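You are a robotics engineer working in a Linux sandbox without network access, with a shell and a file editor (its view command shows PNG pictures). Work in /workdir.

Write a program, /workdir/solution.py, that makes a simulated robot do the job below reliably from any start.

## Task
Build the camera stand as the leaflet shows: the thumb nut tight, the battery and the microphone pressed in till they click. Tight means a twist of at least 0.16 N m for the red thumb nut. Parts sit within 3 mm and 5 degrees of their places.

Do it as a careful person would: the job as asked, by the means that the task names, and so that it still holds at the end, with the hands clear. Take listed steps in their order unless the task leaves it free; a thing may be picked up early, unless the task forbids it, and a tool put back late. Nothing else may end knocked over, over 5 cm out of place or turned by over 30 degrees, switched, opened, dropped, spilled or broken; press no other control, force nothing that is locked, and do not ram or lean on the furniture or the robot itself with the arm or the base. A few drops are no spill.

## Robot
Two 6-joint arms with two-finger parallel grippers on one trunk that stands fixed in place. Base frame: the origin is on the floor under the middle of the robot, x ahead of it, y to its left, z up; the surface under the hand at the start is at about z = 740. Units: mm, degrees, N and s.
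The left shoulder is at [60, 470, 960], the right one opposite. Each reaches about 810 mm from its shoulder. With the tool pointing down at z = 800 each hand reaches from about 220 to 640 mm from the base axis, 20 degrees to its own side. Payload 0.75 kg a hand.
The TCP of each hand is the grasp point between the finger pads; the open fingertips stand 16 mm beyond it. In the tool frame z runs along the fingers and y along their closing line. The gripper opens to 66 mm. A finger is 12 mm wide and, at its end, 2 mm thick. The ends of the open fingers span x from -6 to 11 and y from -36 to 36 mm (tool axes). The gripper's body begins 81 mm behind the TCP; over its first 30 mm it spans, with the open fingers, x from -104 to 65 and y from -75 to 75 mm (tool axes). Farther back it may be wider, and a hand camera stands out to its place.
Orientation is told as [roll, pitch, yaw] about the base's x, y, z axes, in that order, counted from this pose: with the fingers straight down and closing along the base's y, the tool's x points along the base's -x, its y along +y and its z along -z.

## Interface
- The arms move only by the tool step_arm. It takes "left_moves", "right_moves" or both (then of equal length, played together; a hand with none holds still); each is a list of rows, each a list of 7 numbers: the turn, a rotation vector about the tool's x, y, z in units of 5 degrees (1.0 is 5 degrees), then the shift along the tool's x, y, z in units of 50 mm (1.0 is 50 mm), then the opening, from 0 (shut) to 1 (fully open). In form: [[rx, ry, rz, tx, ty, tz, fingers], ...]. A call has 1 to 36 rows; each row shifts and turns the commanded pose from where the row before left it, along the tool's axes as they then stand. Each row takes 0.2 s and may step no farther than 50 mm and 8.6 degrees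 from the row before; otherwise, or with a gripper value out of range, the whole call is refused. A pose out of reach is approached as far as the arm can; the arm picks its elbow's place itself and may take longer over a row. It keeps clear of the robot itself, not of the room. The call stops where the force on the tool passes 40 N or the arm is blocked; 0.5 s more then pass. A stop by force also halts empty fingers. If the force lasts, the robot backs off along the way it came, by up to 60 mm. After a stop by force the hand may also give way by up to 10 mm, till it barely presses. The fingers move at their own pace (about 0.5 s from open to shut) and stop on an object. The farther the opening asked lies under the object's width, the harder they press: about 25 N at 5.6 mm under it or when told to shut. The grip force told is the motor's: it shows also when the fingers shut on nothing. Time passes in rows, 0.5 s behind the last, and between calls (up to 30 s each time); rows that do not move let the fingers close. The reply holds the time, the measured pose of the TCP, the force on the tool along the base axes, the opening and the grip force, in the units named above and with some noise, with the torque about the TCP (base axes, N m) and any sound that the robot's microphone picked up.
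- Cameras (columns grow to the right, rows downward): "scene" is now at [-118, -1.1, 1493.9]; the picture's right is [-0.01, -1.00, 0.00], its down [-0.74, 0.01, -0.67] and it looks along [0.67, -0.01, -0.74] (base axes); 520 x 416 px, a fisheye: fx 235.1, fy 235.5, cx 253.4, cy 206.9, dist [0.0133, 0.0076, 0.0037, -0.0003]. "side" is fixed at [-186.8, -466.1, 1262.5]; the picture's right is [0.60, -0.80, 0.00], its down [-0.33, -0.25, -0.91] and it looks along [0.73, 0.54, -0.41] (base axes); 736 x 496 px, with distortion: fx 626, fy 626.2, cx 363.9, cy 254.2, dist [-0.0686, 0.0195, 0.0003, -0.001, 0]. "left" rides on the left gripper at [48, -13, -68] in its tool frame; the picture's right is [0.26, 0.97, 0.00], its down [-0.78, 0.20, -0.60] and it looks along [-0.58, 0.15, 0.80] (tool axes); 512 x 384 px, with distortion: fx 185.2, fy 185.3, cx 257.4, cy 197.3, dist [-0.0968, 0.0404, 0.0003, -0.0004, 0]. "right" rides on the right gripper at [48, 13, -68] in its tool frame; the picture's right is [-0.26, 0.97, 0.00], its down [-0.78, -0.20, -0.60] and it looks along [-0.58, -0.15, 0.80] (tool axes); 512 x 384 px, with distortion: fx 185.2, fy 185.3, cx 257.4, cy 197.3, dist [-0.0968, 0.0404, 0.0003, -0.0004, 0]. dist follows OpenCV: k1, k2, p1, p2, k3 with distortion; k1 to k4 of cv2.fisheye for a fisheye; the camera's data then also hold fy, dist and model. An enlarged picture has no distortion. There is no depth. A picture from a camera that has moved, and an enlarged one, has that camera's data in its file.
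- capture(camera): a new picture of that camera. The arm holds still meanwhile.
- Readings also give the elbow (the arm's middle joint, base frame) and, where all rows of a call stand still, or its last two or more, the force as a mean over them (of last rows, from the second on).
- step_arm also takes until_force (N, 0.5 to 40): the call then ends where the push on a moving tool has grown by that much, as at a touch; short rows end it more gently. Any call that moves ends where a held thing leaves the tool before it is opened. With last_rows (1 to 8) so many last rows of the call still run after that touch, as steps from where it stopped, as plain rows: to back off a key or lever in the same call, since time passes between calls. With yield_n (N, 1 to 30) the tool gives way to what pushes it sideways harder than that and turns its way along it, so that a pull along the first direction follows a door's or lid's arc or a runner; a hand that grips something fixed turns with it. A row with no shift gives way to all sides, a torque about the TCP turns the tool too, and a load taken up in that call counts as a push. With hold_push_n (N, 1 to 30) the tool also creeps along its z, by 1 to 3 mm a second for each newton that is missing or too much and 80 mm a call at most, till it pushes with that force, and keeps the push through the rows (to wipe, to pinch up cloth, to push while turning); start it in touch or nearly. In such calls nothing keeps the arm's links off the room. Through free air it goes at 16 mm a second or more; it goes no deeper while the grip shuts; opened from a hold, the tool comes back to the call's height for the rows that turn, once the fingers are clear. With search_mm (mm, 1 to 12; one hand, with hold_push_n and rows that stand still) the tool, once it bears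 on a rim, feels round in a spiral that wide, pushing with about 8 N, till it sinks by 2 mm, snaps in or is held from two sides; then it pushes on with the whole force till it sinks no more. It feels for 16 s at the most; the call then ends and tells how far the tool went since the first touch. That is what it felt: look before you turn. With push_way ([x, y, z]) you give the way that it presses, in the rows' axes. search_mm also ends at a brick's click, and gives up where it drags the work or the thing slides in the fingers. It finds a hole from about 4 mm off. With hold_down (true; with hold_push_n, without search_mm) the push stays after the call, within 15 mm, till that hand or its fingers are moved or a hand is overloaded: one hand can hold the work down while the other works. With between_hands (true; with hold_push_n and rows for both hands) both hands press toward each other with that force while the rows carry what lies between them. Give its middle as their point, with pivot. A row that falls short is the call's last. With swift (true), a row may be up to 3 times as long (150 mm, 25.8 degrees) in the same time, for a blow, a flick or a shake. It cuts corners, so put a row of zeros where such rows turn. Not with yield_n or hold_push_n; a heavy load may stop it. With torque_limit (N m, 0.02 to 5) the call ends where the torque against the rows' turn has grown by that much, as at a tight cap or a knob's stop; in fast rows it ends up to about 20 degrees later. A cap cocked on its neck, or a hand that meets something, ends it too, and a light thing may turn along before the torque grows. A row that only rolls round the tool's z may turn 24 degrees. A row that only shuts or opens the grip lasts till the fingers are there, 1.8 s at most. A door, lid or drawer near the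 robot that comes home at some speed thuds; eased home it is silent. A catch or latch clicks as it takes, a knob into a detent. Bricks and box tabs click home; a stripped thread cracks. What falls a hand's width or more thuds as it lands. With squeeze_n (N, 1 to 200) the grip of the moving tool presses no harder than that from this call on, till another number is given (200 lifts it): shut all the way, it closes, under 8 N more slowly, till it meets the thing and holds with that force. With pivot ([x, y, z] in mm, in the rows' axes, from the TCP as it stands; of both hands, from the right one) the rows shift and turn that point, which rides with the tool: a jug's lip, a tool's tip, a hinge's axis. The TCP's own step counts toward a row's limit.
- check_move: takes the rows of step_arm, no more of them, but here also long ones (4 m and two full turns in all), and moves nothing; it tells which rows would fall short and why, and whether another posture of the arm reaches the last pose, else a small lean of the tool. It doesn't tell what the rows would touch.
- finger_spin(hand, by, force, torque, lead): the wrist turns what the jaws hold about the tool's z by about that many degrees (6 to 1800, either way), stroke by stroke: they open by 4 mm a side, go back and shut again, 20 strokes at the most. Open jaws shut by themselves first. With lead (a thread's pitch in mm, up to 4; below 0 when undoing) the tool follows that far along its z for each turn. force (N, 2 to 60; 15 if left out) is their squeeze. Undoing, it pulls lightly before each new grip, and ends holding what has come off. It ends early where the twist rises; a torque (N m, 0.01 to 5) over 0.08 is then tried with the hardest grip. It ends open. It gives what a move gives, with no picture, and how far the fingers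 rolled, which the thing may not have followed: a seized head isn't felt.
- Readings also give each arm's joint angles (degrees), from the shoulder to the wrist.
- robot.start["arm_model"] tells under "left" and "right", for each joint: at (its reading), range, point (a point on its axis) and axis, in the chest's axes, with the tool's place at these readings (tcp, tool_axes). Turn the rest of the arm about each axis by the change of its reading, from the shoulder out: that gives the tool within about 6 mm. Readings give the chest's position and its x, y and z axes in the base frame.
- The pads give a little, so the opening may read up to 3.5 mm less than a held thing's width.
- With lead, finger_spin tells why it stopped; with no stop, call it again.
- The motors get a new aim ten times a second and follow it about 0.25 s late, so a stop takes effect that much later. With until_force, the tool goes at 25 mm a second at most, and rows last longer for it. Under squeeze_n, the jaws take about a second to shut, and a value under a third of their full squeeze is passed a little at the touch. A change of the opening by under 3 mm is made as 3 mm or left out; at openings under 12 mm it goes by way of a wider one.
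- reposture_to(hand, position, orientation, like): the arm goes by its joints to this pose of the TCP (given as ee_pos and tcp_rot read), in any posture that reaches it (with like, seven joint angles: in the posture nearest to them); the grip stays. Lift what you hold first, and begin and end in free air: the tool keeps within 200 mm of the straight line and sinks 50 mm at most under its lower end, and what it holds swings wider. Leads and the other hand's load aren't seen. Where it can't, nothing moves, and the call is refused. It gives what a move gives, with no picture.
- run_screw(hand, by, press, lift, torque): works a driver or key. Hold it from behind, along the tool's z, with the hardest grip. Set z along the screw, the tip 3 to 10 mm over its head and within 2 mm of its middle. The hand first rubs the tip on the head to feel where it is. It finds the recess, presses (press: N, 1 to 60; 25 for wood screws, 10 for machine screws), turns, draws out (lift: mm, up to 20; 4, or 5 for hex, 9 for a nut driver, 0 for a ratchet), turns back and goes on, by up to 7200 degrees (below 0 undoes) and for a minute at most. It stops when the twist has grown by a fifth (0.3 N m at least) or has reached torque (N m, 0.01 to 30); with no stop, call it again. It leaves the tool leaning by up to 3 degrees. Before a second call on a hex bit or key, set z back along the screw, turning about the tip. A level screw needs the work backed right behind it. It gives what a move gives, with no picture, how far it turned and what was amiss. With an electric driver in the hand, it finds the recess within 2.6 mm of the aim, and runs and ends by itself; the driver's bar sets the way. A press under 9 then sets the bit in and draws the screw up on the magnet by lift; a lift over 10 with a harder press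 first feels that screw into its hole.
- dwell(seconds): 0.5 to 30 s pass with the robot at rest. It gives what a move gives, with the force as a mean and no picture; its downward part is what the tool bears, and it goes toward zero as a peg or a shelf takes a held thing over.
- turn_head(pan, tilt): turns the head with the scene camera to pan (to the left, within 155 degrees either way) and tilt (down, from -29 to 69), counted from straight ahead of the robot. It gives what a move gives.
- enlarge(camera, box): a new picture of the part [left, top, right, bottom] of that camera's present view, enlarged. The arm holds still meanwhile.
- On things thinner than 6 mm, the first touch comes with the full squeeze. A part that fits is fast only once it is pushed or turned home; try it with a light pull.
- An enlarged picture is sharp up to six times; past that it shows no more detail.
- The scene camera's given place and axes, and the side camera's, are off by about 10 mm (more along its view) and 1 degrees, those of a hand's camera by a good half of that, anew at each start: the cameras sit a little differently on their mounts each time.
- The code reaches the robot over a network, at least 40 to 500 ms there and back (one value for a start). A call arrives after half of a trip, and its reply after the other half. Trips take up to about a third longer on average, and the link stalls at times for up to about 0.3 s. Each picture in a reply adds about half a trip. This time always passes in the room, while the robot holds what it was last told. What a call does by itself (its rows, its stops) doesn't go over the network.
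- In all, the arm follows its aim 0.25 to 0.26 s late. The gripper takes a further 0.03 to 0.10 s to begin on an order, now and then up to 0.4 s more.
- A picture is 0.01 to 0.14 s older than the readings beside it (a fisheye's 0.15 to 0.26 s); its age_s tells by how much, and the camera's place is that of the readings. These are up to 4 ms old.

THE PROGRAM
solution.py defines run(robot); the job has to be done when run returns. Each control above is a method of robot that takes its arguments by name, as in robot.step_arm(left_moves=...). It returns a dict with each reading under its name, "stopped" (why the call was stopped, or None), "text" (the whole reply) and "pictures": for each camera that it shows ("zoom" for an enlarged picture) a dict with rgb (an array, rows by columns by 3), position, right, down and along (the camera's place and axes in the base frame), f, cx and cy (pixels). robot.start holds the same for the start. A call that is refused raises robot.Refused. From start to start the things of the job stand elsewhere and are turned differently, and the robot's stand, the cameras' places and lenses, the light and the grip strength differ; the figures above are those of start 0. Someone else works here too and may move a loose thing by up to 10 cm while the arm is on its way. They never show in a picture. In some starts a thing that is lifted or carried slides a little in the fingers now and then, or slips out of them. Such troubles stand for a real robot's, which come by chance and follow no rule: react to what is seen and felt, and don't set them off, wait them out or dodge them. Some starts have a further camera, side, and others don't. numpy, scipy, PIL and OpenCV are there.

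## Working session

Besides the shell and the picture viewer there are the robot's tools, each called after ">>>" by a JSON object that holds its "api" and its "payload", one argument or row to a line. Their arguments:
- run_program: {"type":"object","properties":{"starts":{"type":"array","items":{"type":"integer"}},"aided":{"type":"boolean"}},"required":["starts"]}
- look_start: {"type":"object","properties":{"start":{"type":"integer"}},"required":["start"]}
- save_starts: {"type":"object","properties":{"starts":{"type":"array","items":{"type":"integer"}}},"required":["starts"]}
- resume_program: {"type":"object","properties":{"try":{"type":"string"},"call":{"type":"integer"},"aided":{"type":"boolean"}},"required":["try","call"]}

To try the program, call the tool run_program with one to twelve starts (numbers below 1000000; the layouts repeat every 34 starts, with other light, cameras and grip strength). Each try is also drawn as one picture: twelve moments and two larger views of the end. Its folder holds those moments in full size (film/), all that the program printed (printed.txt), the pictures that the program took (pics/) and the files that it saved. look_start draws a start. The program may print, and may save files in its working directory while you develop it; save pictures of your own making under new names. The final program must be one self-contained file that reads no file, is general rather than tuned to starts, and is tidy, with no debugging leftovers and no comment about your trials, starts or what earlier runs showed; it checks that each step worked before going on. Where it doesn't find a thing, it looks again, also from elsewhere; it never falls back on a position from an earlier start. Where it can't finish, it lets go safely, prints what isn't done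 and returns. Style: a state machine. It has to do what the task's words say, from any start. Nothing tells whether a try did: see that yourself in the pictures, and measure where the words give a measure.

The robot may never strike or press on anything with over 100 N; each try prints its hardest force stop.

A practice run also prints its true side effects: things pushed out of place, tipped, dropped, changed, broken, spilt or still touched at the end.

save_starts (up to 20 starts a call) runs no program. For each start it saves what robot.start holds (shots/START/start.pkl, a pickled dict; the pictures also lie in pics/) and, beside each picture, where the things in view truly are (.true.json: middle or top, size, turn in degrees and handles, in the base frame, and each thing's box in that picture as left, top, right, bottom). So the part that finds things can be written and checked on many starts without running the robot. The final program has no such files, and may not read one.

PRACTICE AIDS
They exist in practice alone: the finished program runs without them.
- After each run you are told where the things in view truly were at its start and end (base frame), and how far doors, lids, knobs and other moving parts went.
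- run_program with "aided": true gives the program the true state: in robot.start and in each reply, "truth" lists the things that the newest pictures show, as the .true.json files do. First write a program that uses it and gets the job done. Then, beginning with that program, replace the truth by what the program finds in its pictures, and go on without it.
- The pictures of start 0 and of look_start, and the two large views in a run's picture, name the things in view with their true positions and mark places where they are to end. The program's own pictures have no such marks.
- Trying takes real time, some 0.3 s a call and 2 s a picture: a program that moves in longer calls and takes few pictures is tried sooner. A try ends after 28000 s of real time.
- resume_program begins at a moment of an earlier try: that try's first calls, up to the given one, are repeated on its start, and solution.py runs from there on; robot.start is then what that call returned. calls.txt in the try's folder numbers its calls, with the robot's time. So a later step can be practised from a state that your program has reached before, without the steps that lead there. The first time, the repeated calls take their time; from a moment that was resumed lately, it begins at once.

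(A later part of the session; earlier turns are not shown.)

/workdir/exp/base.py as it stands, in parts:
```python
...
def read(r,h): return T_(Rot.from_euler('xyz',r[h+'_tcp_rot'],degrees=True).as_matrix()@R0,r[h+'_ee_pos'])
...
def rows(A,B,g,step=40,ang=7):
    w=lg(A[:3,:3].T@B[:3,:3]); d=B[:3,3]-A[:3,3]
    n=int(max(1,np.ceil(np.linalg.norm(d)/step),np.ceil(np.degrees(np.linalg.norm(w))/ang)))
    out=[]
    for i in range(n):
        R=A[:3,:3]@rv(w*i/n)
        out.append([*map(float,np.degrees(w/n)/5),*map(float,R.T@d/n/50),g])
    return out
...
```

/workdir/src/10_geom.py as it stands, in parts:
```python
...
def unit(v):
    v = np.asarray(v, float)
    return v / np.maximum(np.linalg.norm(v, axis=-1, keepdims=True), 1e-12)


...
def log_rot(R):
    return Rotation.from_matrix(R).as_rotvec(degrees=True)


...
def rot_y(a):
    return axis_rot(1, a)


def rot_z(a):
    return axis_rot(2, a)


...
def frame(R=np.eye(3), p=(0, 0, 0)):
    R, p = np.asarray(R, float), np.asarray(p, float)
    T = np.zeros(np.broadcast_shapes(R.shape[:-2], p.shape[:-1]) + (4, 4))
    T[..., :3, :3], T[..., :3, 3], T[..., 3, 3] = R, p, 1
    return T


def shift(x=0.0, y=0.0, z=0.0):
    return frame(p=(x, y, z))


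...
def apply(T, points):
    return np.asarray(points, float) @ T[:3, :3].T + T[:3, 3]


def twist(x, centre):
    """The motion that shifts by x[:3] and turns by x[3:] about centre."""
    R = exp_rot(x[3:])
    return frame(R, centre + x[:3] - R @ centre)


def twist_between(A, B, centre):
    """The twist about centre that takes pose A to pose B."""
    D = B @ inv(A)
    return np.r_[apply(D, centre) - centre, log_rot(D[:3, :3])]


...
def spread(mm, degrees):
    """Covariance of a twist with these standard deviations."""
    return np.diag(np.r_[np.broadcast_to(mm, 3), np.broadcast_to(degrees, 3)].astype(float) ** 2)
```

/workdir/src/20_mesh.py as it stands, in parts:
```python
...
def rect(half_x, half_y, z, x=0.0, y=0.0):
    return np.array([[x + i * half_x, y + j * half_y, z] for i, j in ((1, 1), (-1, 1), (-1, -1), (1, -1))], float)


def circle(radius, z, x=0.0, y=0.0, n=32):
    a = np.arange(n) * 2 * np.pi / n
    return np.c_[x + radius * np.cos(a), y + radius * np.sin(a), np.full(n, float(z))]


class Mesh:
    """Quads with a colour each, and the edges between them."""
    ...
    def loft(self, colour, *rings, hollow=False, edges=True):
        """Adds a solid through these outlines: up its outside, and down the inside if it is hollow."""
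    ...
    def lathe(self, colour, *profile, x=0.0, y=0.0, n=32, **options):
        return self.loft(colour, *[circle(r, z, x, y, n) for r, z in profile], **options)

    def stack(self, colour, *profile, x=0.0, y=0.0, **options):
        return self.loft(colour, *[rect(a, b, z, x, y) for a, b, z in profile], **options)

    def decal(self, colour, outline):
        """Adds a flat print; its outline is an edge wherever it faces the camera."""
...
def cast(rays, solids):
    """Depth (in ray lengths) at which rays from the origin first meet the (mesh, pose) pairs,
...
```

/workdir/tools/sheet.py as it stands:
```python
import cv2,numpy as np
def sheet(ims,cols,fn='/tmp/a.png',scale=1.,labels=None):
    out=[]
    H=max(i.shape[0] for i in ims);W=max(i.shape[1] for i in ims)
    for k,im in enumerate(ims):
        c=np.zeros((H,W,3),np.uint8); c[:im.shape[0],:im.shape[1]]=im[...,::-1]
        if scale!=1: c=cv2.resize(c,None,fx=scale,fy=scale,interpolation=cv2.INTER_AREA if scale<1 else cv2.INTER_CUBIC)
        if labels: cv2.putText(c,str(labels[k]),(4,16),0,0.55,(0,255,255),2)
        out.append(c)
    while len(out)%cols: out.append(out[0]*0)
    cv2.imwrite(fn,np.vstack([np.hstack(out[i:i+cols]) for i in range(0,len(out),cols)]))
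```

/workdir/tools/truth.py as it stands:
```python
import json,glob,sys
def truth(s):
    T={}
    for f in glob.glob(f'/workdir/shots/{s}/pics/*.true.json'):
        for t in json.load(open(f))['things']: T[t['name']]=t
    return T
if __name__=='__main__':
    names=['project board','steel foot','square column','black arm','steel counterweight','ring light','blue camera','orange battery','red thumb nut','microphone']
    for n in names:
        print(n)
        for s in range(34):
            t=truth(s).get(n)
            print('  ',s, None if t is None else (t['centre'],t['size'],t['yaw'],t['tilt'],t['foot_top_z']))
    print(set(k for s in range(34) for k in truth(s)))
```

View /tmp/a.png

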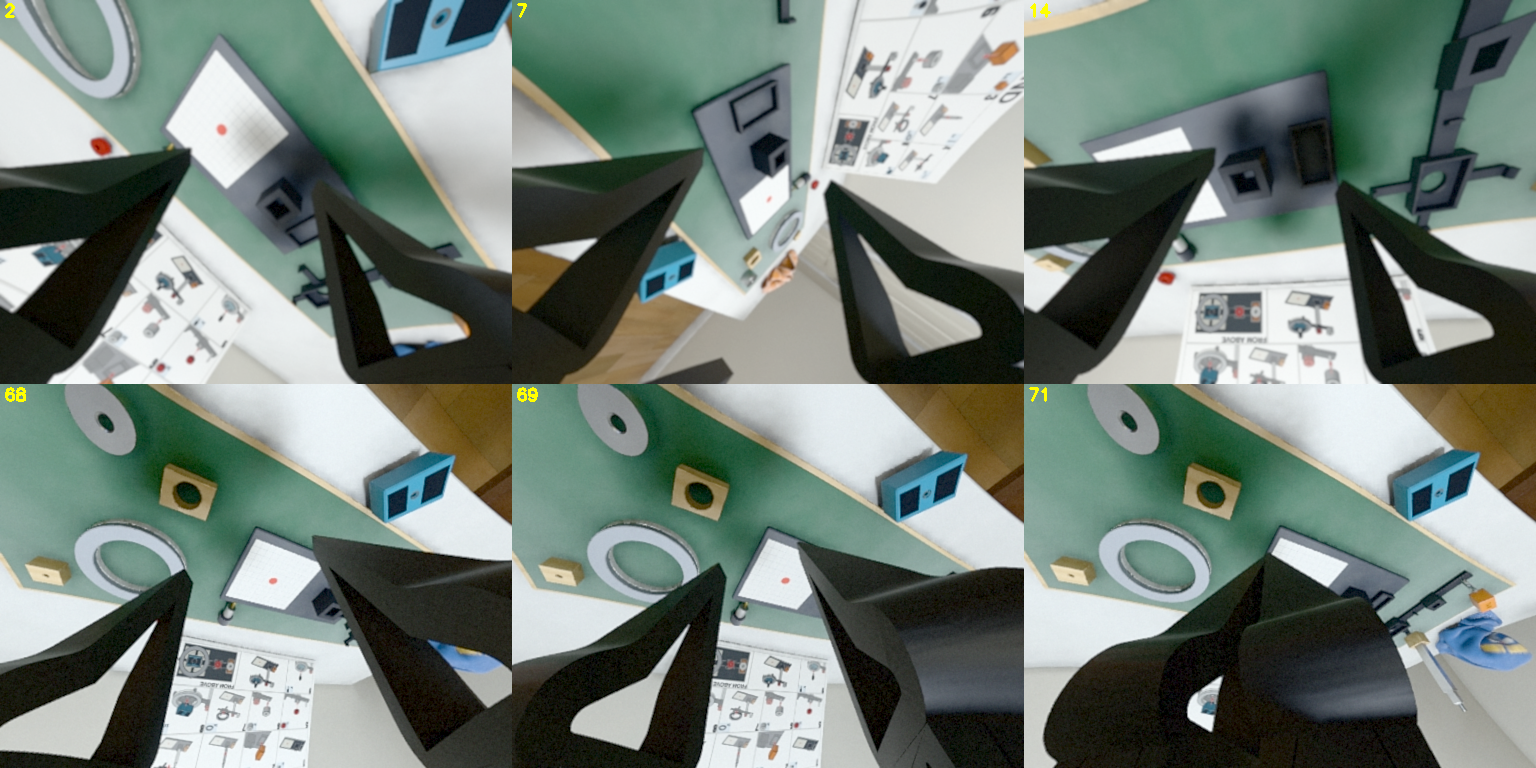

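```bash
cd /workdir; cat > src/40_vision.py <<'E'
# ---------------------------------------------------------------- fitting meshes to pictures

def lookup(image, u, v):
    """Interpolated values of an image at arrays of columns and rows."""
    shape = np.shape(u)
    u, v = (np.asarray(a, np.float32).reshape(-1, shape[-1]) for a in (u, v))
    values = cv2.remap(image, u, v, cv2.INTER_LINEAR, borderMode=cv2.BORDER_REPLICATE)
    return values.reshape(shape + image.shape[2:])


class View:
    """An undistorted picture, with the best known pose of its camera."""

    def __init__(self, picture, pose, nodes=()):
        self.rgb = picture["rgb"]
        self.f, self.centre = picture["f"], np.array([picture["cx"], picture["cy"]]) - 0.5
        self.size = np.array(self.rgb.shape[1::-1])
        self.pose, self.nodes = pose, nodes
        self.covers = []
        self.hidden = np.zeros(self.rgb.shape[:2], np.uint8)
        tone = cv2.GaussianBlur(np.sqrt(self.rgb.astype(np.float32) + 12) * 16, (0, 0), 0.9)
        self.dx = cv2.Sobel(tone, cv2.CV_32F, 1, 0, scale=0.125)
        self.dy = cv2.Sobel(tone, cv2.CV_32F, 0, 1, scale=0.125)
        self.grain = max(1.2, 2.5 * float(np.median(np.linalg.norm(self.dx, axis=2))))
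        self.maps = {}

    def pixels(self, local):
        return local[..., :2] / np.maximum(local[..., 2:], 1.0) * self.f + self.centre

    def project(self, points):
        return self.pixels(apply(inv(self.pose), points))

    def rays(self, uv):
        """Directions, in the camera's axes, through these pixels."""
        xy = (np.asarray(uv, float) - self.centre) / self.f
        return np.concatenate([xy, np.ones(xy.shape[:-1] + (1,))], -1)

    def on_plane(self, uv, z):
        rays = self.rays(uv) @ self.pose[:3, :3].T
        return self.pose[:3, 3] + rays * (z - self.pose[2, 3]) / np.minimum(rays[..., 2:], -1e-3)

    def shows(self, uv, margin=3):
        inside = np.all((uv > margin) & (uv < self.size - 1 - margin), -1)
        ij = np.clip(uv + 0.5, 0, self.size - 1).astype(int)
        return inside & (self.hidden[ij[..., 1], ij[..., 0]] == 0)

    def cover(self, mesh, pose, margin):
        """Masks out what a roughly known thing near the camera hides."""
        quads = apply(inv(self.pose) @ pose, mesh.quads)
        mask = np.zeros_like(self.hidden)
        for quad in quads[quads[:, :, 2].min(1) > 1]:
            cv2.fillConvexPoly(mask, np.clip(self.pixels(quad), -20000, 20000).astype(np.int32), 1)
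        self.hidden |= cv2.dilate(mask, np.ones((2 * int(margin) + 1,) * 2, np.uint8))

    def strength(self, across, along):
        g = np.maximum(np.linalg.norm(across, axis=-1) - np.linalg.norm(along, axis=-1), 0)
        return g * g / (g * g + (2 * self.grain) ** 2), g

    def edge_maps(self, reach):
        """For eight directions, how strong an edge lies within about reach pixels."""
        if reach not in self.maps:
            if reach == 0:
                turns = [(np.float32(np.cos(a)), np.float32(np.sin(a))) for a in np.arange(8) * np.pi / 8]
                maps = [self.strength(c * self.dx + s * self.dy, 1.5 * (c * self.dy - s * self.dx))[0]
                        * (cv2.dilate(self.hidden, np.ones((3, 3), np.uint8)) == 0) for c, s in turns]
            else:
                kernel = cv2.getStructuringElement(cv2.MORPH_ELLIPSE, (reach | 1,) * 2)
                maps = [cv2.GaussianBlur(cv2.dilate(cv2.GaussianBlur(m, (0, 0), 1.0), kernel), (0, 0), 0.6 * reach)
                        for m in self.edge_maps(0)]
            self.maps[reach] = np.array(maps, np.float32)
        return self.maps[reach]


class Body:
    """A mesh at a pose. In a fit it moves with the sum of the twists that nodes names."""

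    def __init__(self, mesh, pose, nodes=(), fitted=True):
        self.mesh, self.pose, self.nodes, self.fitted = mesh, pose, nodes, fitted


class Outline:
    """Points on the edges of one body that one view shows, and how they move with a twist."""

    def __init__(self, view, body, others, centre, count):
        mesh, to_camera = body.mesh, inv(view.pose)
        T = to_camera @ body.pose
        facing = np.sum(apply(T, mesh.quads[:, 0]) * (mesh.normals @ T[:3, :3].T), 1) < 0
        first, second = facing[mesh.sides].T
        edges = np.flatnonzero((first != second) | (mesh.sharp & first))
        ends = apply(T, mesh.ends[edges])
        steps = np.ceil(np.linalg.norm(ends[:, 1] - ends[:, 0], axis=1) / 0.7).astype(int)
        which = np.repeat(np.arange(len(edges)), steps)
        t = (np.arange(len(which)) - np.repeat(np.cumsum(steps) - steps, steps) + 0.5) / steps[which]
        run = (ends[:, 1] - ends[:, 0])[which]
        points = ends[which, 0] + t[:, None] * run
        uv = view.pixels(points)
        tangent = view.pixels(points + run / steps[which, None]) - uv
        usable = view.shows(uv) & (points[:, 2] > 25)
        length = np.cumsum(np.linalg.norm(tangent, axis=1) * usable)
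        spacing = max(3.0, length[-1] / count) if len(length) else 3.0
        keep = np.flatnonzero(np.diff(np.floor(length / spacing), prepend=0) > 0)
        if len(keep):
            depth = cast(points[keep], [(b.mesh, to_camera @ b.pose) for b in others + view.covers])[0]
            keep = keep[depth > 1 - 0.5 / points[keep, 2]]
        self.view, self.body, self.spacing = view, body, spacing
        self.edge, self.t, self.uv = edges[which[keep]], t[keep], uv[keep]
        self.normal = unit(tangent[keep][:, ::-1] * [1, -1])
        points = points[keep]
        self.points = apply(view.pose, points)
        flow = np.zeros((len(keep), 2, 3))
        flow[:, 0, 0] = flow[:, 1, 1] = 1
        flow[:, :, 2] = -points[:, :2] / points[:, 2:]
        flow = (flow * view.f / points[:, 2, None, None]) @ to_camera[:3, :3]
        self.flow = np.concatenate([flow, np.radians(np.cross((self.points - centre)[:, None], flow))], 2)

    def peaks(self, reach):
        """Offsets along the normals at which the picture has edges, and their strengths."""
        view, n = self.view, self.normal
        offsets = np.arange(-reach - 1, reach + 2)
        uv = self.uv[:, None] + offsets[:, None] * n[:, None]
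        dx = dy = 0
        for side in (-1.5, 0, 1.5):
            at = uv + side * (n[:, ::-1] * [1, -1])[:, None]
            dx = dx + lookup(view.dx, at[..., 0], at[..., 1]) / 3
            dy = dy + lookup(view.dy, at[..., 0], at[..., 1]) / 3
        nx, ny = n[:, 0, None, None], n[:, 1, None, None]
        strength, g = view.strength(nx * dx + ny * dy, nx * dy - ny * dx)
        before, middle, after = g[:, :-2], g[:, 1:-1], g[:, 2:]
        top = (middle > before) & (middle >= after) & view.shows(uv[:, 1:-1], 1)
        fraction = 0.5 * (before - after) / np.minimum(before - 2 * middle + after, -1e-6)
        strength = strength[:, 1:-1] * top * (middle / (middle + 15)) ** 0.3
        best = np.argsort(-strength, 1)[:, :6]
        return (np.take_along_axis(offsets[1:-1] + fraction * top, best, 1), np.take_along_axis(strength, best, 1))


class Fit:
    """Moves bodies and cameras, within a prior, until the meshes' edges lie on the pictures' edges."""

    def __init__(self, views, bodies, priors, centre, count=350):
        self.views, self.bodies, self.centre, self.count = views, bodies, np.array(centre, float), count
        self.slots = {name: slice(6 * i, 6 * i + 6) for i, name in enumerate(priors)}
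        self.prior = np.zeros((6 * len(priors),) * 2)
        for name, covariance in priors.items():
            self.prior[self.slots[name], self.slots[name]] = covariance + np.eye(6) * 1e-8
        self.things = [thing for thing in views + bodies + [c for v in views for c in v.covers]]
        self.start = [thing.pose for thing in self.things]
        self.x, self.covariance = np.zeros(len(self.prior)), self.prior
        self.support = {}

    def mixer(self, nodes):
        M = np.zeros((6, len(self.x)))
        for name in nodes:
            if name in self.slots:
                M[:, self.slots[name]] += np.eye(6)
        return M

    def motion(self, name):
        return twist(self.x[self.slots[name]], self.centre)

    def set(self, x):
        self.x = x
        for thing, pose in zip(self.things, self.start):
            for name in reversed(thing.nodes):
                if name in self.slots:
                    pose = self.motion(name) @ pose
            thing.pose = pose

    def outlines(self, count):
        found = []
        for view in self.views:
            for body in self.bodies:
                M = self.mixer(body.nodes) - self.mixer(view.nodes)
                if body.fitted and M.any():
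                    outline = Outline(view, body, self.bodies, self.centre, count)
                    if len(outline.uv) > 3:
                        outline.flow = outline.flow @ M
                        found.append(outline)
        return found

    def search(self, tries=1500):
        """Coarse-to-fine random search of the prior; gives a few distinct best guesses."""
        outlines = self.outlines(self.count // 3)
        if not outlines:
            return [self.x]
        rng = np.random.default_rng(0)
        root = np.linalg.cholesky(self.prior)
        blur = max(np.sqrt(np.mean(np.sum((o.flow @ root) ** 2, (1, 2)))) for o in outlines)
        z, scale = np.linalg.solve(root, self.x)[None], 1.2
        while True:
            reach = int(np.clip(2 ** np.round(np.log2(blur * scale / 3)), 1, 16))
            noise = scale * rng.standard_normal((tries, len(root)))
            noise[:len(z)] = 0
            z = z[np.arange(tries) % len(z)] + noise
            moves = (z @ root.T - self.x).astype(np.float32)
            score = -0.5 * np.sum(z * z, 1) * (0.6 if reach < 3 else 0.15)
            for o in outlines:
                maps = o.view.edge_maps(reach)
                turn = np.round(np.arctan2(o.normal[:, 1], o.normal[:, 0]) * 8 / np.pi).astype(int) % 8
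                u, v = (np.clip(o.uv[:, k] + 0.5 + moves @ o.flow[:, k].T, 0, o.view.size[k] - 1).astype(int)
                        for k in range(2))
                score += maps[turn, v, u].sum(1) * min(o.spacing, 12) / 8
            z = z[np.argsort(-score)]
            if blur * scale < 2.5:
                break
            z, scale = z[:40], scale * 0.6
        flow = np.concatenate([np.einsum("nk,nkp->np", o.normal, o.flow) for o in outlines]) @ root
        best = [z[0]]
        for guess in z[1:300]:
            if len(best) < 3 and min(np.sqrt(np.mean((flow @ (guess - b)) ** 2)) for b in best) > 2.5:
                best.append(guess)
        return [root @ b for b in best]

    def refine(self, widths):
        """Matches edges within ever narrower widths (pixels); gives a score of the result."""
        outlines = self.outlines(self.count)
        self.support = {}
        if not outlines:
            return 0.0
        J = np.concatenate([np.einsum("nk,nkp->np", o.normal, o.flow) for o in outlines])
        offset, strength = (np.concatenate(a) for a in zip(*[o.peaks(int(2.5 * widths[0]) + 2) for o in outlines]))
        worth = np.concatenate([np.full(len(o.uv), min(o.spacing, 12) / 12) for o in outlines])
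        stiffness, step = np.linalg.inv(self.prior), np.zeros(len(self.x))
        for width in np.repeat(widths, 3):
            miss = offset - (J @ step)[:, None]
            match = strength * np.exp(-0.5 * (miss / width) ** 2)
            weight = match / (match.sum(1, keepdims=True) + 0.12) * worth[:, None] / max(width, 1.0) ** 2
            H = J.T @ (J * weight.sum(1)[:, None]) + stiffness
            step = step + np.linalg.solve(H, J.T @ np.sum(weight * miss, 1) - stiffness @ (self.x + step))
        self.set(self.x + step)
        self.covariance = np.linalg.inv(H)
        hits = np.minimum(1.5 * np.max(strength * np.exp(-0.5 * (miss / 1.2) ** 2), 1), 1)
        for o, part in zip(outlines, np.split(hits, np.cumsum([len(o.uv) for o in outlines]))):
            self.support[o.view, o.body] = (part.sum() * o.spacing, len(part) * o.spacing)
        return float(np.sum(hits * worth)) - 0.5 * self.x @ stiffness @ self.x

    def solve(self, search=True):
        results = []
        for guess in self.search() if search else [self.x]:
            self.set(guess)
            results.append((self.refine((3.0, 2.0, 1.4)), self.x))
        self.set(max(results, key=lambda result: result[0])[1])
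        self.score = self.refine((1.6, 1.1, 0.8))
        return self

    def matched(self, body=None, view=None):
        """The share of a body's visible edges that lie on an edge, and their length in pixels."""
        found = [s for (v, b), s in self.support.items() if body in (None, b) and view in (None, v)]
        hit, length = np.sum(found, 0) if found else (0.0, 0.0)
        return hit / max(length, 1.0), hit


E
cat > tools/dev.py <<'E'
import sys,glob,pickle,json,time,os
sys.path.insert(0,'/workdir/tools')
from sheet import sheet
from truth import truth
for _f in sorted(glob.glob('/workdir/src/*.py')): exec(compile(open(_f).read(),_f,'exec'))
np.set_printoptions(precision=2,suppress=True,linewidth=170)
def told(p):
    R=np.c_[p['right'],p['down'],p['along']]; U,_,V=np.linalg.svd(R); return frame(U@V,p['position'])
def pinhole(p):
    if 'dist' not in p: return p
    K=np.array([[p['f'],0,p['cx']-.5],[0,p['fy'],p['cy']-.5],[0,0,1]]); N=K.copy(); N[0,0]=N[1,1]=175
    h,w=p['rgb'].shape[:2]
    m=cv2.initUndistortRectifyMap(K,np.array(p['dist']),None,N,(w,h),cv2.CV_32FC1)
    q=dict(p); q['rgb']=cv2.remap(p['rgb'],*m,cv2.INTER_CUBIC); q['f']=175; q.pop('dist'); return q
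def overlay(v,bodies,gamma=0.6,scale=1,col=(255,0,255),crop=None):
    im=(255*(v.rgb/255.)**gamma).astype(np.uint8)
    e=cv2.morphologyEx(v.hidden,cv2.MORPH_GRADIENT,np.ones((2,2),np.uint8)); im[e>0]=(0,255,255)
    if scale!=1: im=cv2.resize(im,None,fx=scale,fy=scale,interpolation=cv2.INTER_CUBIC)
    for b in bodies:
        o=Outline(v,b,bodies,np.zeros(3),5000)
        for u in (o.uv+.5)*scale-.5:
            im[int(round(u[1])),int(round(u[0]))]=col
    return im
E
cat > /tmp/t.py <<'E'
exec(open('/workdir/tools/dev.py').read())
L=pickle.load(open('/workdir/runs/005_start0/log.pkl','rb'))
# orthophoto from the scene zoom for rough sizes
ims=[]
for n in (15,16):
    p=json.load(open(f'/workdir/runs/003_start0/pics/0{n}_zoom.json')); p['rgb']=cv2.imread(f'/workdir/runs/003_start0/pics/0{n}_zoom.png')[...,::-1].copy()
    v=View(p,told(p))
    ys=np.arange(430,10,-0.6) if n==15 else np.arange(10,-410,-0.6); xs=np.arange(710,340,-0.6)
    Y,X=np.meshgrid(ys,xs); uv=v.project(np.stack([X,Y,X*0+755],-1))
    im=lookup(v.rgb,uv[...,0],uv[...,1]); im=(255*(im/255.)**.6).astype(np.uint8)
    for y in range(-400,450,50):
        j=int((ys[0]-y)/.6)
        if 0<=j<len(ys): im[::6,j]=(255,255,0); cv2.putText(im,str(y),(j,12),0,.4,(255,0,0))
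    for x in range(350,710,50):
        i=int((710-x)/.6); im[i,::6]=(255,255,0); cv2.putText(im,str(x),(0,i),0,.4,(255,0,0))
    ims.append(im)
sheet(ims,2)
E
python3 /tmp/t.py
```

```text
(no output)
```

View /tmp/a.png

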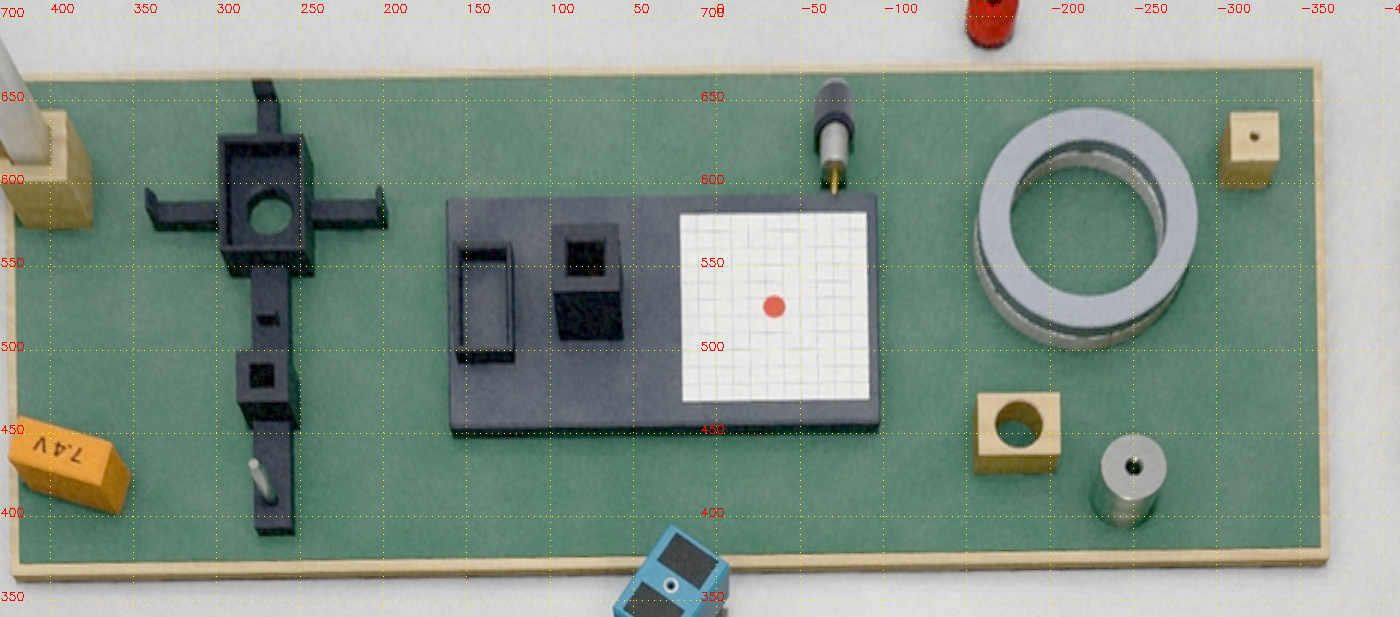

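```bash
cd /workdir; cat > tools/pm.py <<'E'
# parametric models for measuring
P0=dict(
 b_h=8.5,mat_x=145,mat_y=390,ft=19,fch=1.5,gy=-65,gh=55,dot=6,sy=45,sw=19,sh=10.5,sch=1.5,ty=107,tx=32,tw=17,th=29,tix=28.5,tiy=13.5,tch=1,
 chx=-80,chy=-210,chhx=19,chhy=25,chh=25,chr=14,mhx=88,mhy=-346,mhw=15,mhh=29,khw=20,
 a_back=-78,a_bw=11,a_bt=8,a_hw=16,a_hh=22,a_hi=7.5,a_px=-62,a_pr=4.3,a_pt=2.7,a_pz=33,a_cx=110,a_tx=34,a_ty=25,a_th=18,a_tix=30.6,a_tiy=21.6,a_tf=6,a_hole=13.5,a_sw=6,a_st=8,a_ti=65,a_tab=16,a_tch=1.2,
 c_sh=142,c_tw=7,c_tt=162,c_ch=1.5,c_sr=4,
 r_in=46,r_mid=9,w_hole=4.5,w_ch=1.2,n_hole=4,n_r=15,n_h=15,bat_c=1.5,
 k_l=11,k_lr=12,k_c=1.5,k_px0=7,k_px1=26,k_py=16,k_j=4,k_ji=2.7,
 m_p=15,m_pr=1.75,m_b=34,m_br=8.5,m_c0=2,m_c1=3,m_c1r=4)
def models(P):
    class O: pass
    p=O(); p.__dict__.update(P); M={}
    m=Mesh().box(0,-150,150,-395,395,0,p.b_h).decal(1,rect(p.mat_x,p.mat_y,9))
    m.stack(2,(68,127.5,9),(68,127.5,p.ft-p.fch),(68-p.fch,127.5-p.fch,p.ft),x=-5,y=2.5)
    m.decal(3,rect(p.gh,p.gh,p.ft+.1,-5,p.gy)).decal(4,circle(p.dot,p.ft+.2,-5,p.gy,16))
    m.stack(2,(p.sw,p.sw,p.ft),(p.sw,p.sw,53),(p.sh+p.sch,p.sh+p.sch,53),(p.sh,p.sh,53-p.sch),(p.sh,p.sh,p.ft),x=-5,y=p.sy,hollow=True)
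    m.stack(2,(p.tx,p.tw,p.ft),(p.tx,p.tw,p.th),(p.tix+p.tch,p.tiy+p.tch,p.th),(p.tix,p.tiy,p.th-p.tch),(p.tix,p.tiy,p.ft),x=-5,y=p.ty,hollow=True)
    m.stack(0,(p.chhx,p.chhy,9),(p.chhx,p.chhy,p.chh),x=p.chx,y=p.chy).decal(5,circle(p.chr,p.chh+.1,p.chx,p.chy))
    m.stack(0,(p.mhw,p.mhw,9),(p.mhw,p.mhw,p.mhh),x=p.mhx,y=p.mhy)
    m.stack(0,(p.khw,p.khw,9),(p.khw,p.khw,39),x=75,y=362)
    M['project board']=m
    m=Mesh().box(2,p.a_back,-p.a_hw,-p.a_bw,p.a_bw,0,p.a_bt).box(2,p.a_hw,p.a_cx-p.a_tx,-p.a_bw,p.a_bw,0,p.a_bt)
    m.stack(2,(p.a_hw,p.a_hw,0),(p.a_hw,p.a_hw,p.a_hh),(p.a_hi,p.a_hi,p.a_hh),(p.a_hi,p.a_hi,0),hollow=True)
    m.lathe(5,(p.a_pr,p.a_bt),(p.a_pr,p.a_pz),(p.a_pt,37),x=p.a_px,n=16)
    m.stack(2,(p.a_tx,p.a_ty,0),(p.a_tx,p.a_ty,p.a_th),(p.a_tix+p.a_tch,p.a_tiy+p.a_tch,p.a_th),(p.a_tix,p.a_tiy,p.a_th-p.a_tch),(p.a_tix,p.a_tiy,0),x=p.a_cx,hollow=True)
    m.box(2,p.a_cx-p.a_tix,p.a_cx+p.a_tix,-p.a_tiy,p.a_tiy,0,p.a_tf).decal(1,circle(p.a_hole,p.a_tf+.1,p.a_cx))
    m.box(2,p.a_cx+p.a_tx,p.a_cx+p.a_ti,-p.a_sw,p.a_sw,0,p.a_st).box(2,p.a_cx+p.a_ti,p.a_cx+69,-p.a_sw,p.a_sw,0,p.a_tab).box(2,p.a_cx-69,p.a_cx-p.a_ti,-p.a_sw,p.a_sw,p.a_bt,p.a_tab)
    for s in(1,-1): m.box(2,p.a_cx-p.a_sw,p.a_cx+p.a_sw,s*p.a_ty,s*p.a_ti,0,p.a_st).box(2,p.a_cx-p.a_sw,p.a_cx+p.a_sw,s*p.a_ti,s*69,0,p.a_tab)
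    M['black arm']=m
    M['square column']=Mesh().stack(5,(10,10,0),(10,10,p.c_sh)).stack(5,(p.c_tw,p.c_tw,p.c_sh),(p.c_tw,p.c_tw,p.c_tt-p.c_ch),(p.c_tw-p.c_ch,p.c_tw-p.c_ch,p.c_tt)).lathe(5,(p.c_sr,p.c_tt),(p.c_sr,173),(p.c_sr-1,174),n=16)
    M['ring light']=Mesh().lathe(5,(64,0),(64,p.r_mid),(p.r_in,p.r_mid),(p.r_in,0),hollow=True,n=64).lathe(5,(64,p.r_mid),(64,17),(63,18),(p.r_in+1,18),(p.r_in,17),(p.r_in,p.r_mid),hollow=True,n=64)
    M['steel counterweight']=Mesh().lathe(5,(19,0),(19,23.5),(18.5,24),(p.w_hole+p.w_ch,24),(p.w_hole,24-p.w_ch),(p.w_hole,0),hollow=True)
    M['red thumb nut']=Mesh().lathe(5,(p.n_r,0),(p.n_r,p.n_h),(p.n_hole,p.n_h),(p.n_hole,0),hollow=True)
    c=p.bat_c; M['orange battery']=Mesh().stack(5,(13-c,28-c,0),(13,28,c),(13,28,26-c),(13-c,28-c,26))
    c=p.k_c; m=Mesh().stack(5,(30-c,21-c,p.k_l),(30,21,p.k_l+c),(30,21,43-c),(30-c,21-c,43)).lathe(2,(p.k_lr,0),(p.k_lr,p.k_l))
    for s in(1,-1): m.decal(2,rect((p.k_px1-p.k_px0)/2,p.k_py,43.1,s*(p.k_px0+p.k_px1)/2))
    M['blue camera']=m.decal(3,circle(p.k_j,43.1,n=16)).decal(2,circle(p.k_ji,43.2,n=16))
    M['microphone']=Mesh().lathe(5,(p.m_pr-1,0),(p.m_pr,1.5),(p.m_pr,p.m_p),n=12).lathe(5,(p.m_br,p.m_p),(p.m_br,p.m_b)).lathe(2,(12-p.m_c0,p.m_b),(12,p.m_b+p.m_c0),(12,60-p.m_c1),(12-p.m_c1r,60))
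    return M
MID={'project board':(0,0,19.5),'black arm':(50.5,0,18.5),'square column':(0,0,87),'ring light':(0,0,9),'steel counterweight':(0,0,12),'red thumb nut':(0,0,7.5),'orange battery':(0,0,13),'blue camera':(0,0,21.5),'microphone':(0,0,30)}
def truepose(t,n):
    R=rot_z(t['yaw']+(90 if n=='project board' else 0))
    if n=='microphone': R=rot_z(t['yaw']+180)@rot_y(90)
    T=frame(R,t['centre'])@shift(*-np.array(MID[n]))
    if t['tilt']==0: T[2,3]=t['foot_top_z'][0]
    return T
def roughfingers(w):
    m=Mesh()
    for s in(1,-1):
        rings=[rect((x1-x0)/2,t/2,z,(x0+x1)/2,s*(w/2+t/2)) for z,x0,x1,t in((-85,-15,27,45),(-50,-15,27,42),(-30,-13,22,22),(17,-6,11,3))]
        m.loft(2,*rings,edges=False)
    return m
E
cat > /tmp/ba0.py <<'E'
exec(open('/workdir/tools/dev.py').read()); exec(open('/workdir/tools/pm.py').read())
L=pickle.load(open('/workdir/runs/005_start0/log.pkl','rb')); TR=truth(0); M=models(P0)
def rd(r,h): return frame(Rotation.from_euler('xyz',r[h+'_tcp_rot'],degrees=True).as_matrix()@np.diag([-1.,1,-1]),r[h+'_ee_pos'])
B=[Body(M[n],truepose(TR[n],n)) for n in M]
ims=[];out={}
for i,l in enumerate(L):
    p=pinhole(l['pic']); h=l['cam']; v=View(p,told(p),('c',)); T=rd(l['r'],h)
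    v.cover(roughfingers(l['r'][h+'_width']),T,v.f/14)
    t=time.time()
    if l['box']:
        v.pose=out[i-1]; f=Fit([v],B,{'c':spread(1,.4)},v.pose[:3,3]).solve()
    else:
        f=Fit([v],B,{'c':spread(8,3)},v.pose[:3,3]).solve()
        f=Fit([v],B,{'c':spread(4,1.5)},v.pose[:3,3]).solve()
    out[i]=v.pose
    if not l['box']: print(i,l['tag'],twist_between(told(p),v.pose,T[:3,3]),np.round(f.matched(),2),round(time.time()-t,1))
    ims.append(overlay(v,B))
pickle.dump(out,open('/tmp/poses0.pkl','wb'))
z=[2,7,15,25,31,49]
sheet([ims[i] for i in z],3,labels=z)
E
python3 /tmp/ba0.py
```

```text
0 cal [ 7.65 10.54 -1.8  -0.64  1.07  3.26] [   0.72 4674.26] 0.7
1 cal [ 3.36  5.36  2.17 -1.22  3.04  1.37] [   0.63 2279.25] 0.5
2 cal [-0.66  5.79  0.46 -0.69  2.33  1.27] [   0.65 3694.52] 0.4
3 cal [-1.35  6.3   0.78 -0.71  2.27  1.22] [   0.67 3466.48] 0.4
4 cal [ 0.71 10.11 -0.51 -0.76  2.36  2.01] [   0.74 3521.58] 0.4
5 cal [ 6.8  12.19 -0.17 -0.39  1.69  3.34] [   0.75 3114.64] 0.3
6 cal [ 6.39 11.07 -2.01 -0.55  1.37  3.05] [   0.73 3659.81] 0.3
7 cal [ 9.32 13.96  2.08 -0.91  0.98  3.46] [   0.75 2977.84] 0.3
8 cal [ 2.19  5.89  2.17 -0.91  3.01  1.27] [   0.64 3041.72] 0.3
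9 cal [ 0.52  6.48 -0.52 -1.44  2.32  1.99] [   0.71 2865.14] 0.4
10 cal [ 2.99  6.28  1.82 -0.88  3.03  1.6 ] [   0.67 2286.5 ] 0.3
11 cal [-0.    7.69  1.3  -1.18  2.69  1.51] [   0.66 2752.19] 0.3
12 cal [ 2.05  6.8   1.15 -1.01  2.99  1.7 ] [   0.59 2907.83] 0.4
13 cal [-0.69  5.57  1.07 -0.66  2.44  1.16] [   0.66 3289.1 ] 0.4
14 socket [-1.12  6.56  2.11 -1.47  2.33  1.3 ] [   0.62 2711.55] 0.3
16 socket [ 3.26  6.33  0.04 -1.23  2.56  2.22] [   0.67 2280.26] 0.4
18 socket [-0.94  3.54  2.07 -1.04  2.35  1.58] [   0.66 3097.76] 0.4
20 grid [ 2.93  6.38 -0.33 -0.77  2.64  2.07] [   0.67 3122.83] 0.4
22 cradle [-1.18  4.89  0.92 -1.72  2.3   1.88] [   0.62 2502.02] 0.3
24 cradle [-0.41  4.84 -0.36 -1.12  1.63  2.56] [   0.68 3250.3 ] 0.3
26 cradle [-1.98  2.5   1.34 -1.35  2.    1.81] [   0.66 3081.36] 0.3
28 hub [-2.57  3.39  4.01 -1.17  1.89  1.94] [   0.67 2581.66] 0.3
30 hub [-2.72  5.63 -1.35 -0.47  1.5   2.79] [   0.72 1903.01] 0.3
32 hub [ 0.51  4.03  1.36 -1.28  2.75  2.35] [   0.66 3494.43] 0.4
34 battery [-3.56  1.62  1.89 -1.04  1.19  2.42] [   0.69 2021.74] 0.3
36 battery [-0.1   4.06 -0.18 -1.59  1.98  2.63] [   0.7  3175.14] 0.4
38 columntop [-6.61  5.03 -0.68 -2.24  0.46  1.73] [   0.66 1962.27] 0.3
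40 ring [-0.83  0.91 -1.01  2.82  1.78 -5.11] [   0.73 2494.32] 0.3
42 cw [-3.92  5.79 -0.07  1.36  1.65 -4.5 ] [   0.8  2835.96] 0.3
44 cw [-0.12  0.16 -1.4   2.5   1.97 -5.62] [   0.82 2550.79] 0.3
46 holder [-4.24  4.32 -1.28  2.07  1.84 -4.77] [   0.76 3205.49] 0.5
48 mic [-0.47 -7.38 -1.96  3.5   1.44 -4.41] [   0.73 3386.38] 0.4
50 mic [-4.81 -0.62 -1.53  3.93  1.17 -3.56] [   0.73 3325.43] 0.3
52 nut [-3.35  0.46 -0.03  3.65  0.75 -3.93] [   0.76 3051.34] 0.4
54 camera [-7.25  0.09  0.32  1.53  2.72 -3.53] [   0.77 3737.7 ] 0.4
56 cal [ 5.83  0.66  6.65  3.17  3.31 -3.95] [   0.79 4929.59] 0.4
57 cal [-3.74 -7.07 -1.82  2.8   2.44 -4.27] [   0.67 3236.35] 0.3
58 cal [-5.26 -4.86 -0.58  2.72  2.17 -3.83] [   0.72 3085.66] 0.4
59 cal [-7.21 -1.41 -0.78  2.6   2.22 -3.74] [   0.72 4177.01] 0.4
60 cal [-5.53 -2.29  0.33  2.61  2.35 -3.93] [   0.67 3375.02] 0.5
61 cal [-1.02 -5.97  0.83  3.01  2.25 -3.42] [   0.72 2590.52] 0.4
62 cal [ 2.65  1.09  3.74  3.21  3.1  -3.78] [   0.76 4672.21] 0.4
63 cal [ 4.8  -9.53 -1.14  3.65  2.18 -4.49] [   0.7  3370.52] 0.4
64 cal [-0.27 -8.74 -0.58  3.21  2.22 -3.67] [   0.67 2275.52] 0.3
65 cal [-0.89  0.81  0.85  3.12  2.69 -2.77] [   0.71 4324.46] 0.4
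66 cal [-1.88 -7.5  -0.05  2.9   2.24 -2.96] [   0.7  2806.22] 0.4
67 cal [-5.9  -4.55  0.32  2.44  2.42 -3.23] [   0.67 3304.93] 0.4
68 fing [-4.98  1.39 -0.17  2.65  2.36 -4.35] [   0.75 3638.19] 0.4
69 fing [-4.85  1.82 -0.15  2.59  2.39 -4.3 ] [   0.73 3287.42] 0.4
70 fing [-4.72  1.97  0.01  2.43  2.54 -4.29] [   0.73 3067.11] 0.4
71 fing [-4.4   2.65 -0.2   2.32  2.62 -4.33] [   0.74 3271.14] 0.5
```

View /tmp/a.png

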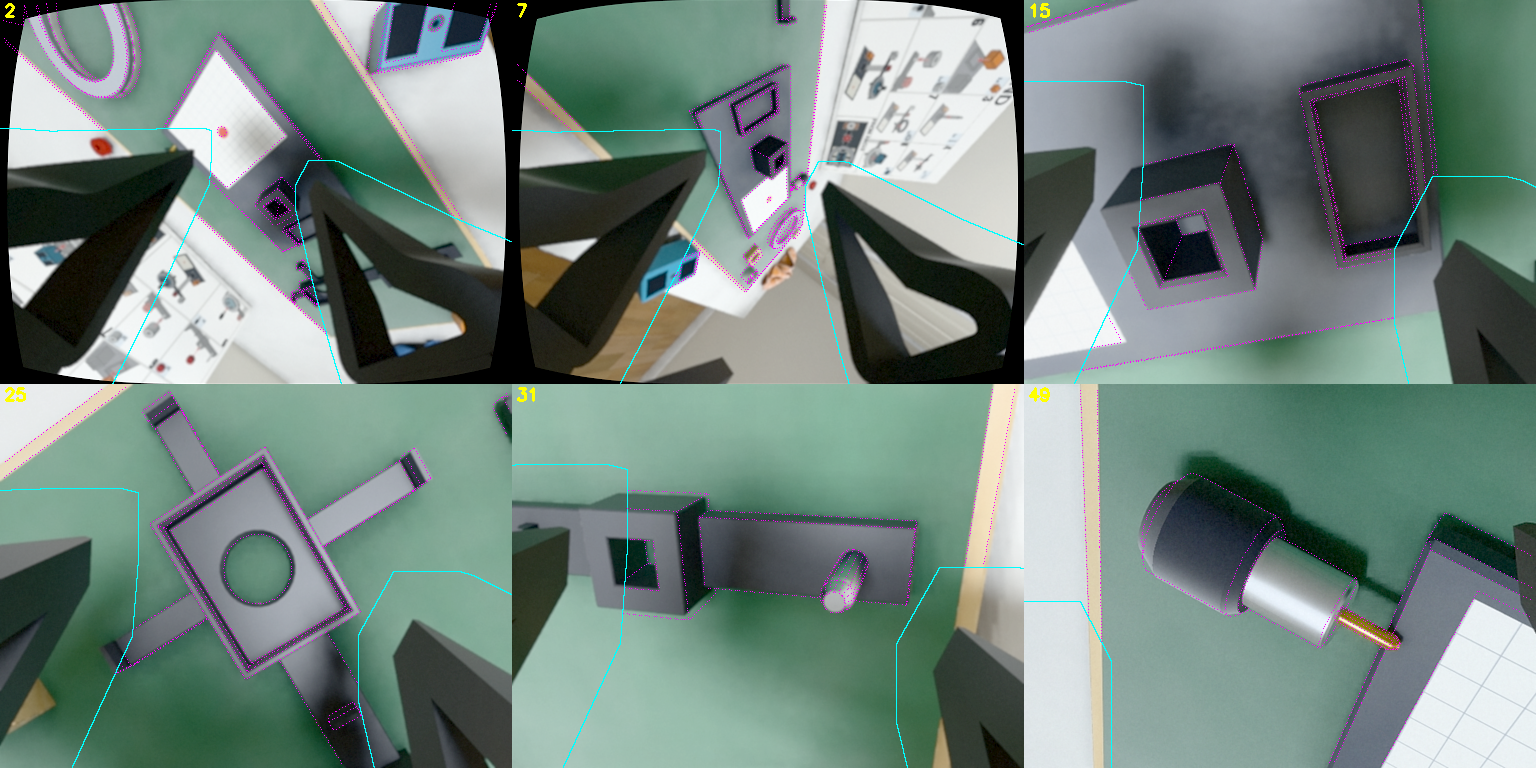

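```bash
cd /workdir; cat > tools/ba.py <<'E'
def bundle(views,poses,P,models,widths,free=None,fixed=('project board',),sig=3.,count=900,vprior=(10,2),links=None):
    """poses: {key:(meshname,pose)}; views have .keys (bodies shown)"""
    names=[k for k in P if free is None or k in free]; P=dict(P); Pi=dict(P); keys=[k for k in poses if k not in fixed]
    nd,nb=len(names),6*len(keys); N=nd+nb+6*len(views)
    for w in widths:
        M=models(P); dM={}
        for k in names:
            Q=dict(P);Q[k]+=1e-3; M2=models(Q)
            for n in M:
                if M2[n].ends.shape==M[n].ends.shape:
                    d=(M2[n].ends-M[n].ends)/1e-3
                    if np.abs(d).max()>1e-3: dM[k,n]=d
        B={k:Body(M[n],T) for k,(n,T) in poses.items()}
        H=np.zeros((N,N));g=np.zeros(N); res=[]
        for iv,v in enumerate(views):
            shown=[k for k in getattr(v,'keys',B) if k in B]
            for k in shown:
                b=B[k]; n=poses[k][0]; c=b.pose[:3,3]
                o=Outline(v,b,[B[j] for j in shown],c,count)
                if len(o.uv)<4: continue
                ww=w*max(1,v.f/500)**.5
                off,st=o.peaks(int(2.5*ww)+2); m=st*np.exp(-.5*(off/ww)**2); wt=m/(m.sum(1,keepdims=True)+.15)/max(ww,1)**2*min(o.spacing,12)/12
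                Jb=np.einsum('nk,nkp->np',o.normal,o.flow); J=np.zeros((len(o.uv),N))
                if k in keys: i=nd+6*keys.index(k); J[:,i:i+6]=Jb
                Jv=Jb.copy(); Jv[:,3:]=np.radians(np.cross(o.points-v.pose[:3,3],Jb[:,:3])); i=nd+nb+6*iv; J[:,i:i+6]=-Jv
                for j,kk in enumerate(names):
                    if (kk,n) in dM:
                        d=dM[kk,n][o.edge]; d=(d[:,0]*(1-o.t[:,None])+d[:,1]*o.t[:,None])@b.pose[:3,:3].T; J[:,j]=np.sum(d*Jb[:,:3],1)
                nz=np.flatnonzero(np.abs(J).sum(0)); J=J[:,nz]
                H[np.ix_(nz,nz)]+=J.T@(J*wt.sum(1)[:,None]); g[nz]+=J.T@(wt*off).sum(1); res.append((wt.sum(),(wt*off**2).sum()))
        D=np.r_[np.full(nd,1/sig**2),np.tile([1/4.]*3+[1/4.]*3,len(keys)),np.tile([1/vprior[0]**2]*3+[1/vprior[1]**2]*3,len(views))]
        g[:nd]-=np.array([P[k]-Pi[k] for k in names])/sig**2
        C=np.linalg.inv(H+np.diag(D)); x=C@g
        for j,k in enumerate(names): P[k]+=x[j]
        for j,k in enumerate(keys): n,T=poses[k]; poses[k]=(n,twist(x[nd+6*j:nd+6*j+6],T[:3,3])@T)
        for j,v in enumerate(views): v.pose=twist(x[nd+nb+6*j:nd+nb+6*j+6],v.pose[:3,3])@v.pose
    r=np.sum(res,0); print('rms',np.sqrt(r[1]/r[0]))
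    print(', '.join(f'{k}={P[k]:.2f}'+(f'(±{np.sqrt(C[j,j]):.1f})' if C[j,j]>.04 else '') for j,k in enumerate(names)))
    return P
E
cat > /tmp/ba1.py <<'E'
exec(open('/workdir/tools/dev.py').read()); exec(open('/workdir/tools/pm.py').read()); exec(open('/workdir/tools/ba.py').read())
L=pickle.load(open('/workdir/runs/005_start0/log.pkl','rb')); TR=truth(0); M=models(P0); out=pickle.load(open('/tmp/poses0.pkl','rb'))
def rd(r,h): return frame(Rotation.from_euler('xyz',r[h+'_tcp_rot'],degrees=True).as_matrix()@np.diag([-1.,1,-1]),r[h+'_ee_pos'])
poses={n:(n,truepose(TR[n],n)) for n in M}
V=[]
for i,l in enumerate(L):
    p=pinhole(l['pic']); h=l['cam']; v=View(p,out[i]); T=out[i]@inv(told(p))@rd(l['r'],h)
    v.cover(roughfingers(l['r'][h+'_width']),T,v.f/20); V.append(v)
B=[Body(M[n],T) for n,T in poses.values()]
for n in (8,10,11,12,15,16,17):
    p=json.load(open(f'/workdir/runs/003_start0/pics/0{n:02d}_zoom.json')); p['rgb']=cv2.imread(f'/workdir/runs/003_start0/pics/0{n:02d}_zoom.png')[...,::-1].copy()
    v=View(p,told(p),('c',))
    for s in((8,1),(3,.3)): f=Fit([v],B,{'c':spread(*s)},v.pose[:3,3]).solve()
    print(n,twist_between(told(p),v.pose,v.pose[:3,3]),f.matched()); V.append(v)
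P=bundle(V,poses,P0,models,[3,3,2.5,2,2,1.5,1.5,1.2,1,1,1,.8,.8])
pickle.dump((P,poses,[v.pose for v in V]),open('/workdir/exp/ba1.pkl','wb'))
for n,(m,T) in poses.items(): print(n,apply(T,MID[n]),log_rot(T[:3,:3]))
M=models(P);B=[Body(M[n],T) for n,T in poses.values()]
sheet([overlay(V[i],B) for i in (72,73,17,39)],2)
E
time python3 /tmp/ba1.py
```

```text
8 [-5.53 -1.07  2.5  -0.27 -1.03 -0.76] (np.float64(0.7649024617972635), np.float64(6682.476834240333))
10 [-4.6   1.    1.22 -0.38 -1.13 -0.75] (np.float64(0.7798382981759313), np.float64(8986.549893153626))
11 [-5.92 -2.12  3.65 -0.29 -1.04 -0.65] (np.float64(0.688751536410549), np.float64(7347.66736201915))
12 [-4.99 -0.88 -1.95 -0.06 -1.07 -0.79] (np.float64(0.696731957958292), np.float64(5592.293012817618))
15 [ 2.19 -5.24 -7.85 -0.31 -0.04 -0.94] (np.float64(0.7868333565692679), np.float64(6479.768750108897))
16 [  1.55  -7.33 -11.5   -0.27  -0.2   -0.82] (np.float64(0.7962687341992356), np.float64(5985.902546927931))
17 [  0.89  -7.96 -14.77  -0.18  -0.36  -0.8 ] (np.float64(0.7856255116590906), np.float64(7030.348243436406))
rms 0.7148159671242984
b_h=7.10, mat_x=143.99, mat_y=389.27, ft=18.71, fch=0.55, gy=-63.59, gh=55.69, dot=6.48, sy=44.64, sw=18.88, sh=10.30, sch=1.34, ty=106.85, tx=32.11, tw=16.86, th=28.49, tix=29.59, tiy=14.61, tch=0.01, chx=-79.63, chy=-206.25, chhx=18.08, chhy=24.20, chh=24.34, chr=13.86, mhx=85.32(±0.2), mhy=-345.69, mhw=13.86, mhh=26.74(±0.2), khw=19.86, a_back=-77.77, a_bw=10.73, a_bt=7.33, a_hw=14.89, a_hh=21.81, a_hi=7.32, a_px=-62.11, a_pr=4.07, a_pt=2.74, a_pz=33.25(±0.5), a_cx=110.23, a_tx=33.85, a_ty=24.83, a_th=17.34, a_tix=32.05, a_tiy=22.99, a_tf=6.63, a_hole=14.79, a_sw=5.76, a_st=7.00, a_ti=66.92, a_tab=15.84, a_tch=0.03, c_sh=139.85, c_tw=7.08, c_tt=161.87, c_ch=1.59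, c_sr=3.99, r_in=45.61, r_mid=10.63, w_hole=4.30, w_ch=1.21, n_hole=4.41, n_r=14.95, n_h=13.81, bat_c=0.60, k_l=14.93, k_lr=9.28(±0.5), k_c=0.09, k_px0=7.18, k_px1=27.17, k_py=14.70, k_j=4.12, k_ji=2.40, m_p=13.93, m_pr=1.59, m_b=33.88, m_br=7.95, m_c0=3.35, m_c1=6.13, m_c1r=3.71
project board [523.   10.  759.5] [0. 0. 0.]
black arm [521.39 245.26 767.98] [-0.03 -0.07  0.02]
square column [597.9  372.19 836.67] [  0.63  -0.11 -89.82]
ring light [ 562.43 -237.85  757.94] [  0.26  -0.45 -84.04]
steel counterweight [ 410.85 -259.08  761.94] [  1.52  -0.4  -30.89]
red thumb nut [ 700.75 -187.93  750.06] [ 1.31  1.6  25.47]
orange battery [426.64 361.13 761.94] [  0.86  -0.16 -16.94]
blue camera [338.62   9.58 760.93] [ -0.16  -0.35 144.36]
microphone [612.57 -90.38 761.05] [-0.24 89.91 -2.59]
real	0m49.544s
user	1m13.127s
sys	0m1.502s
```

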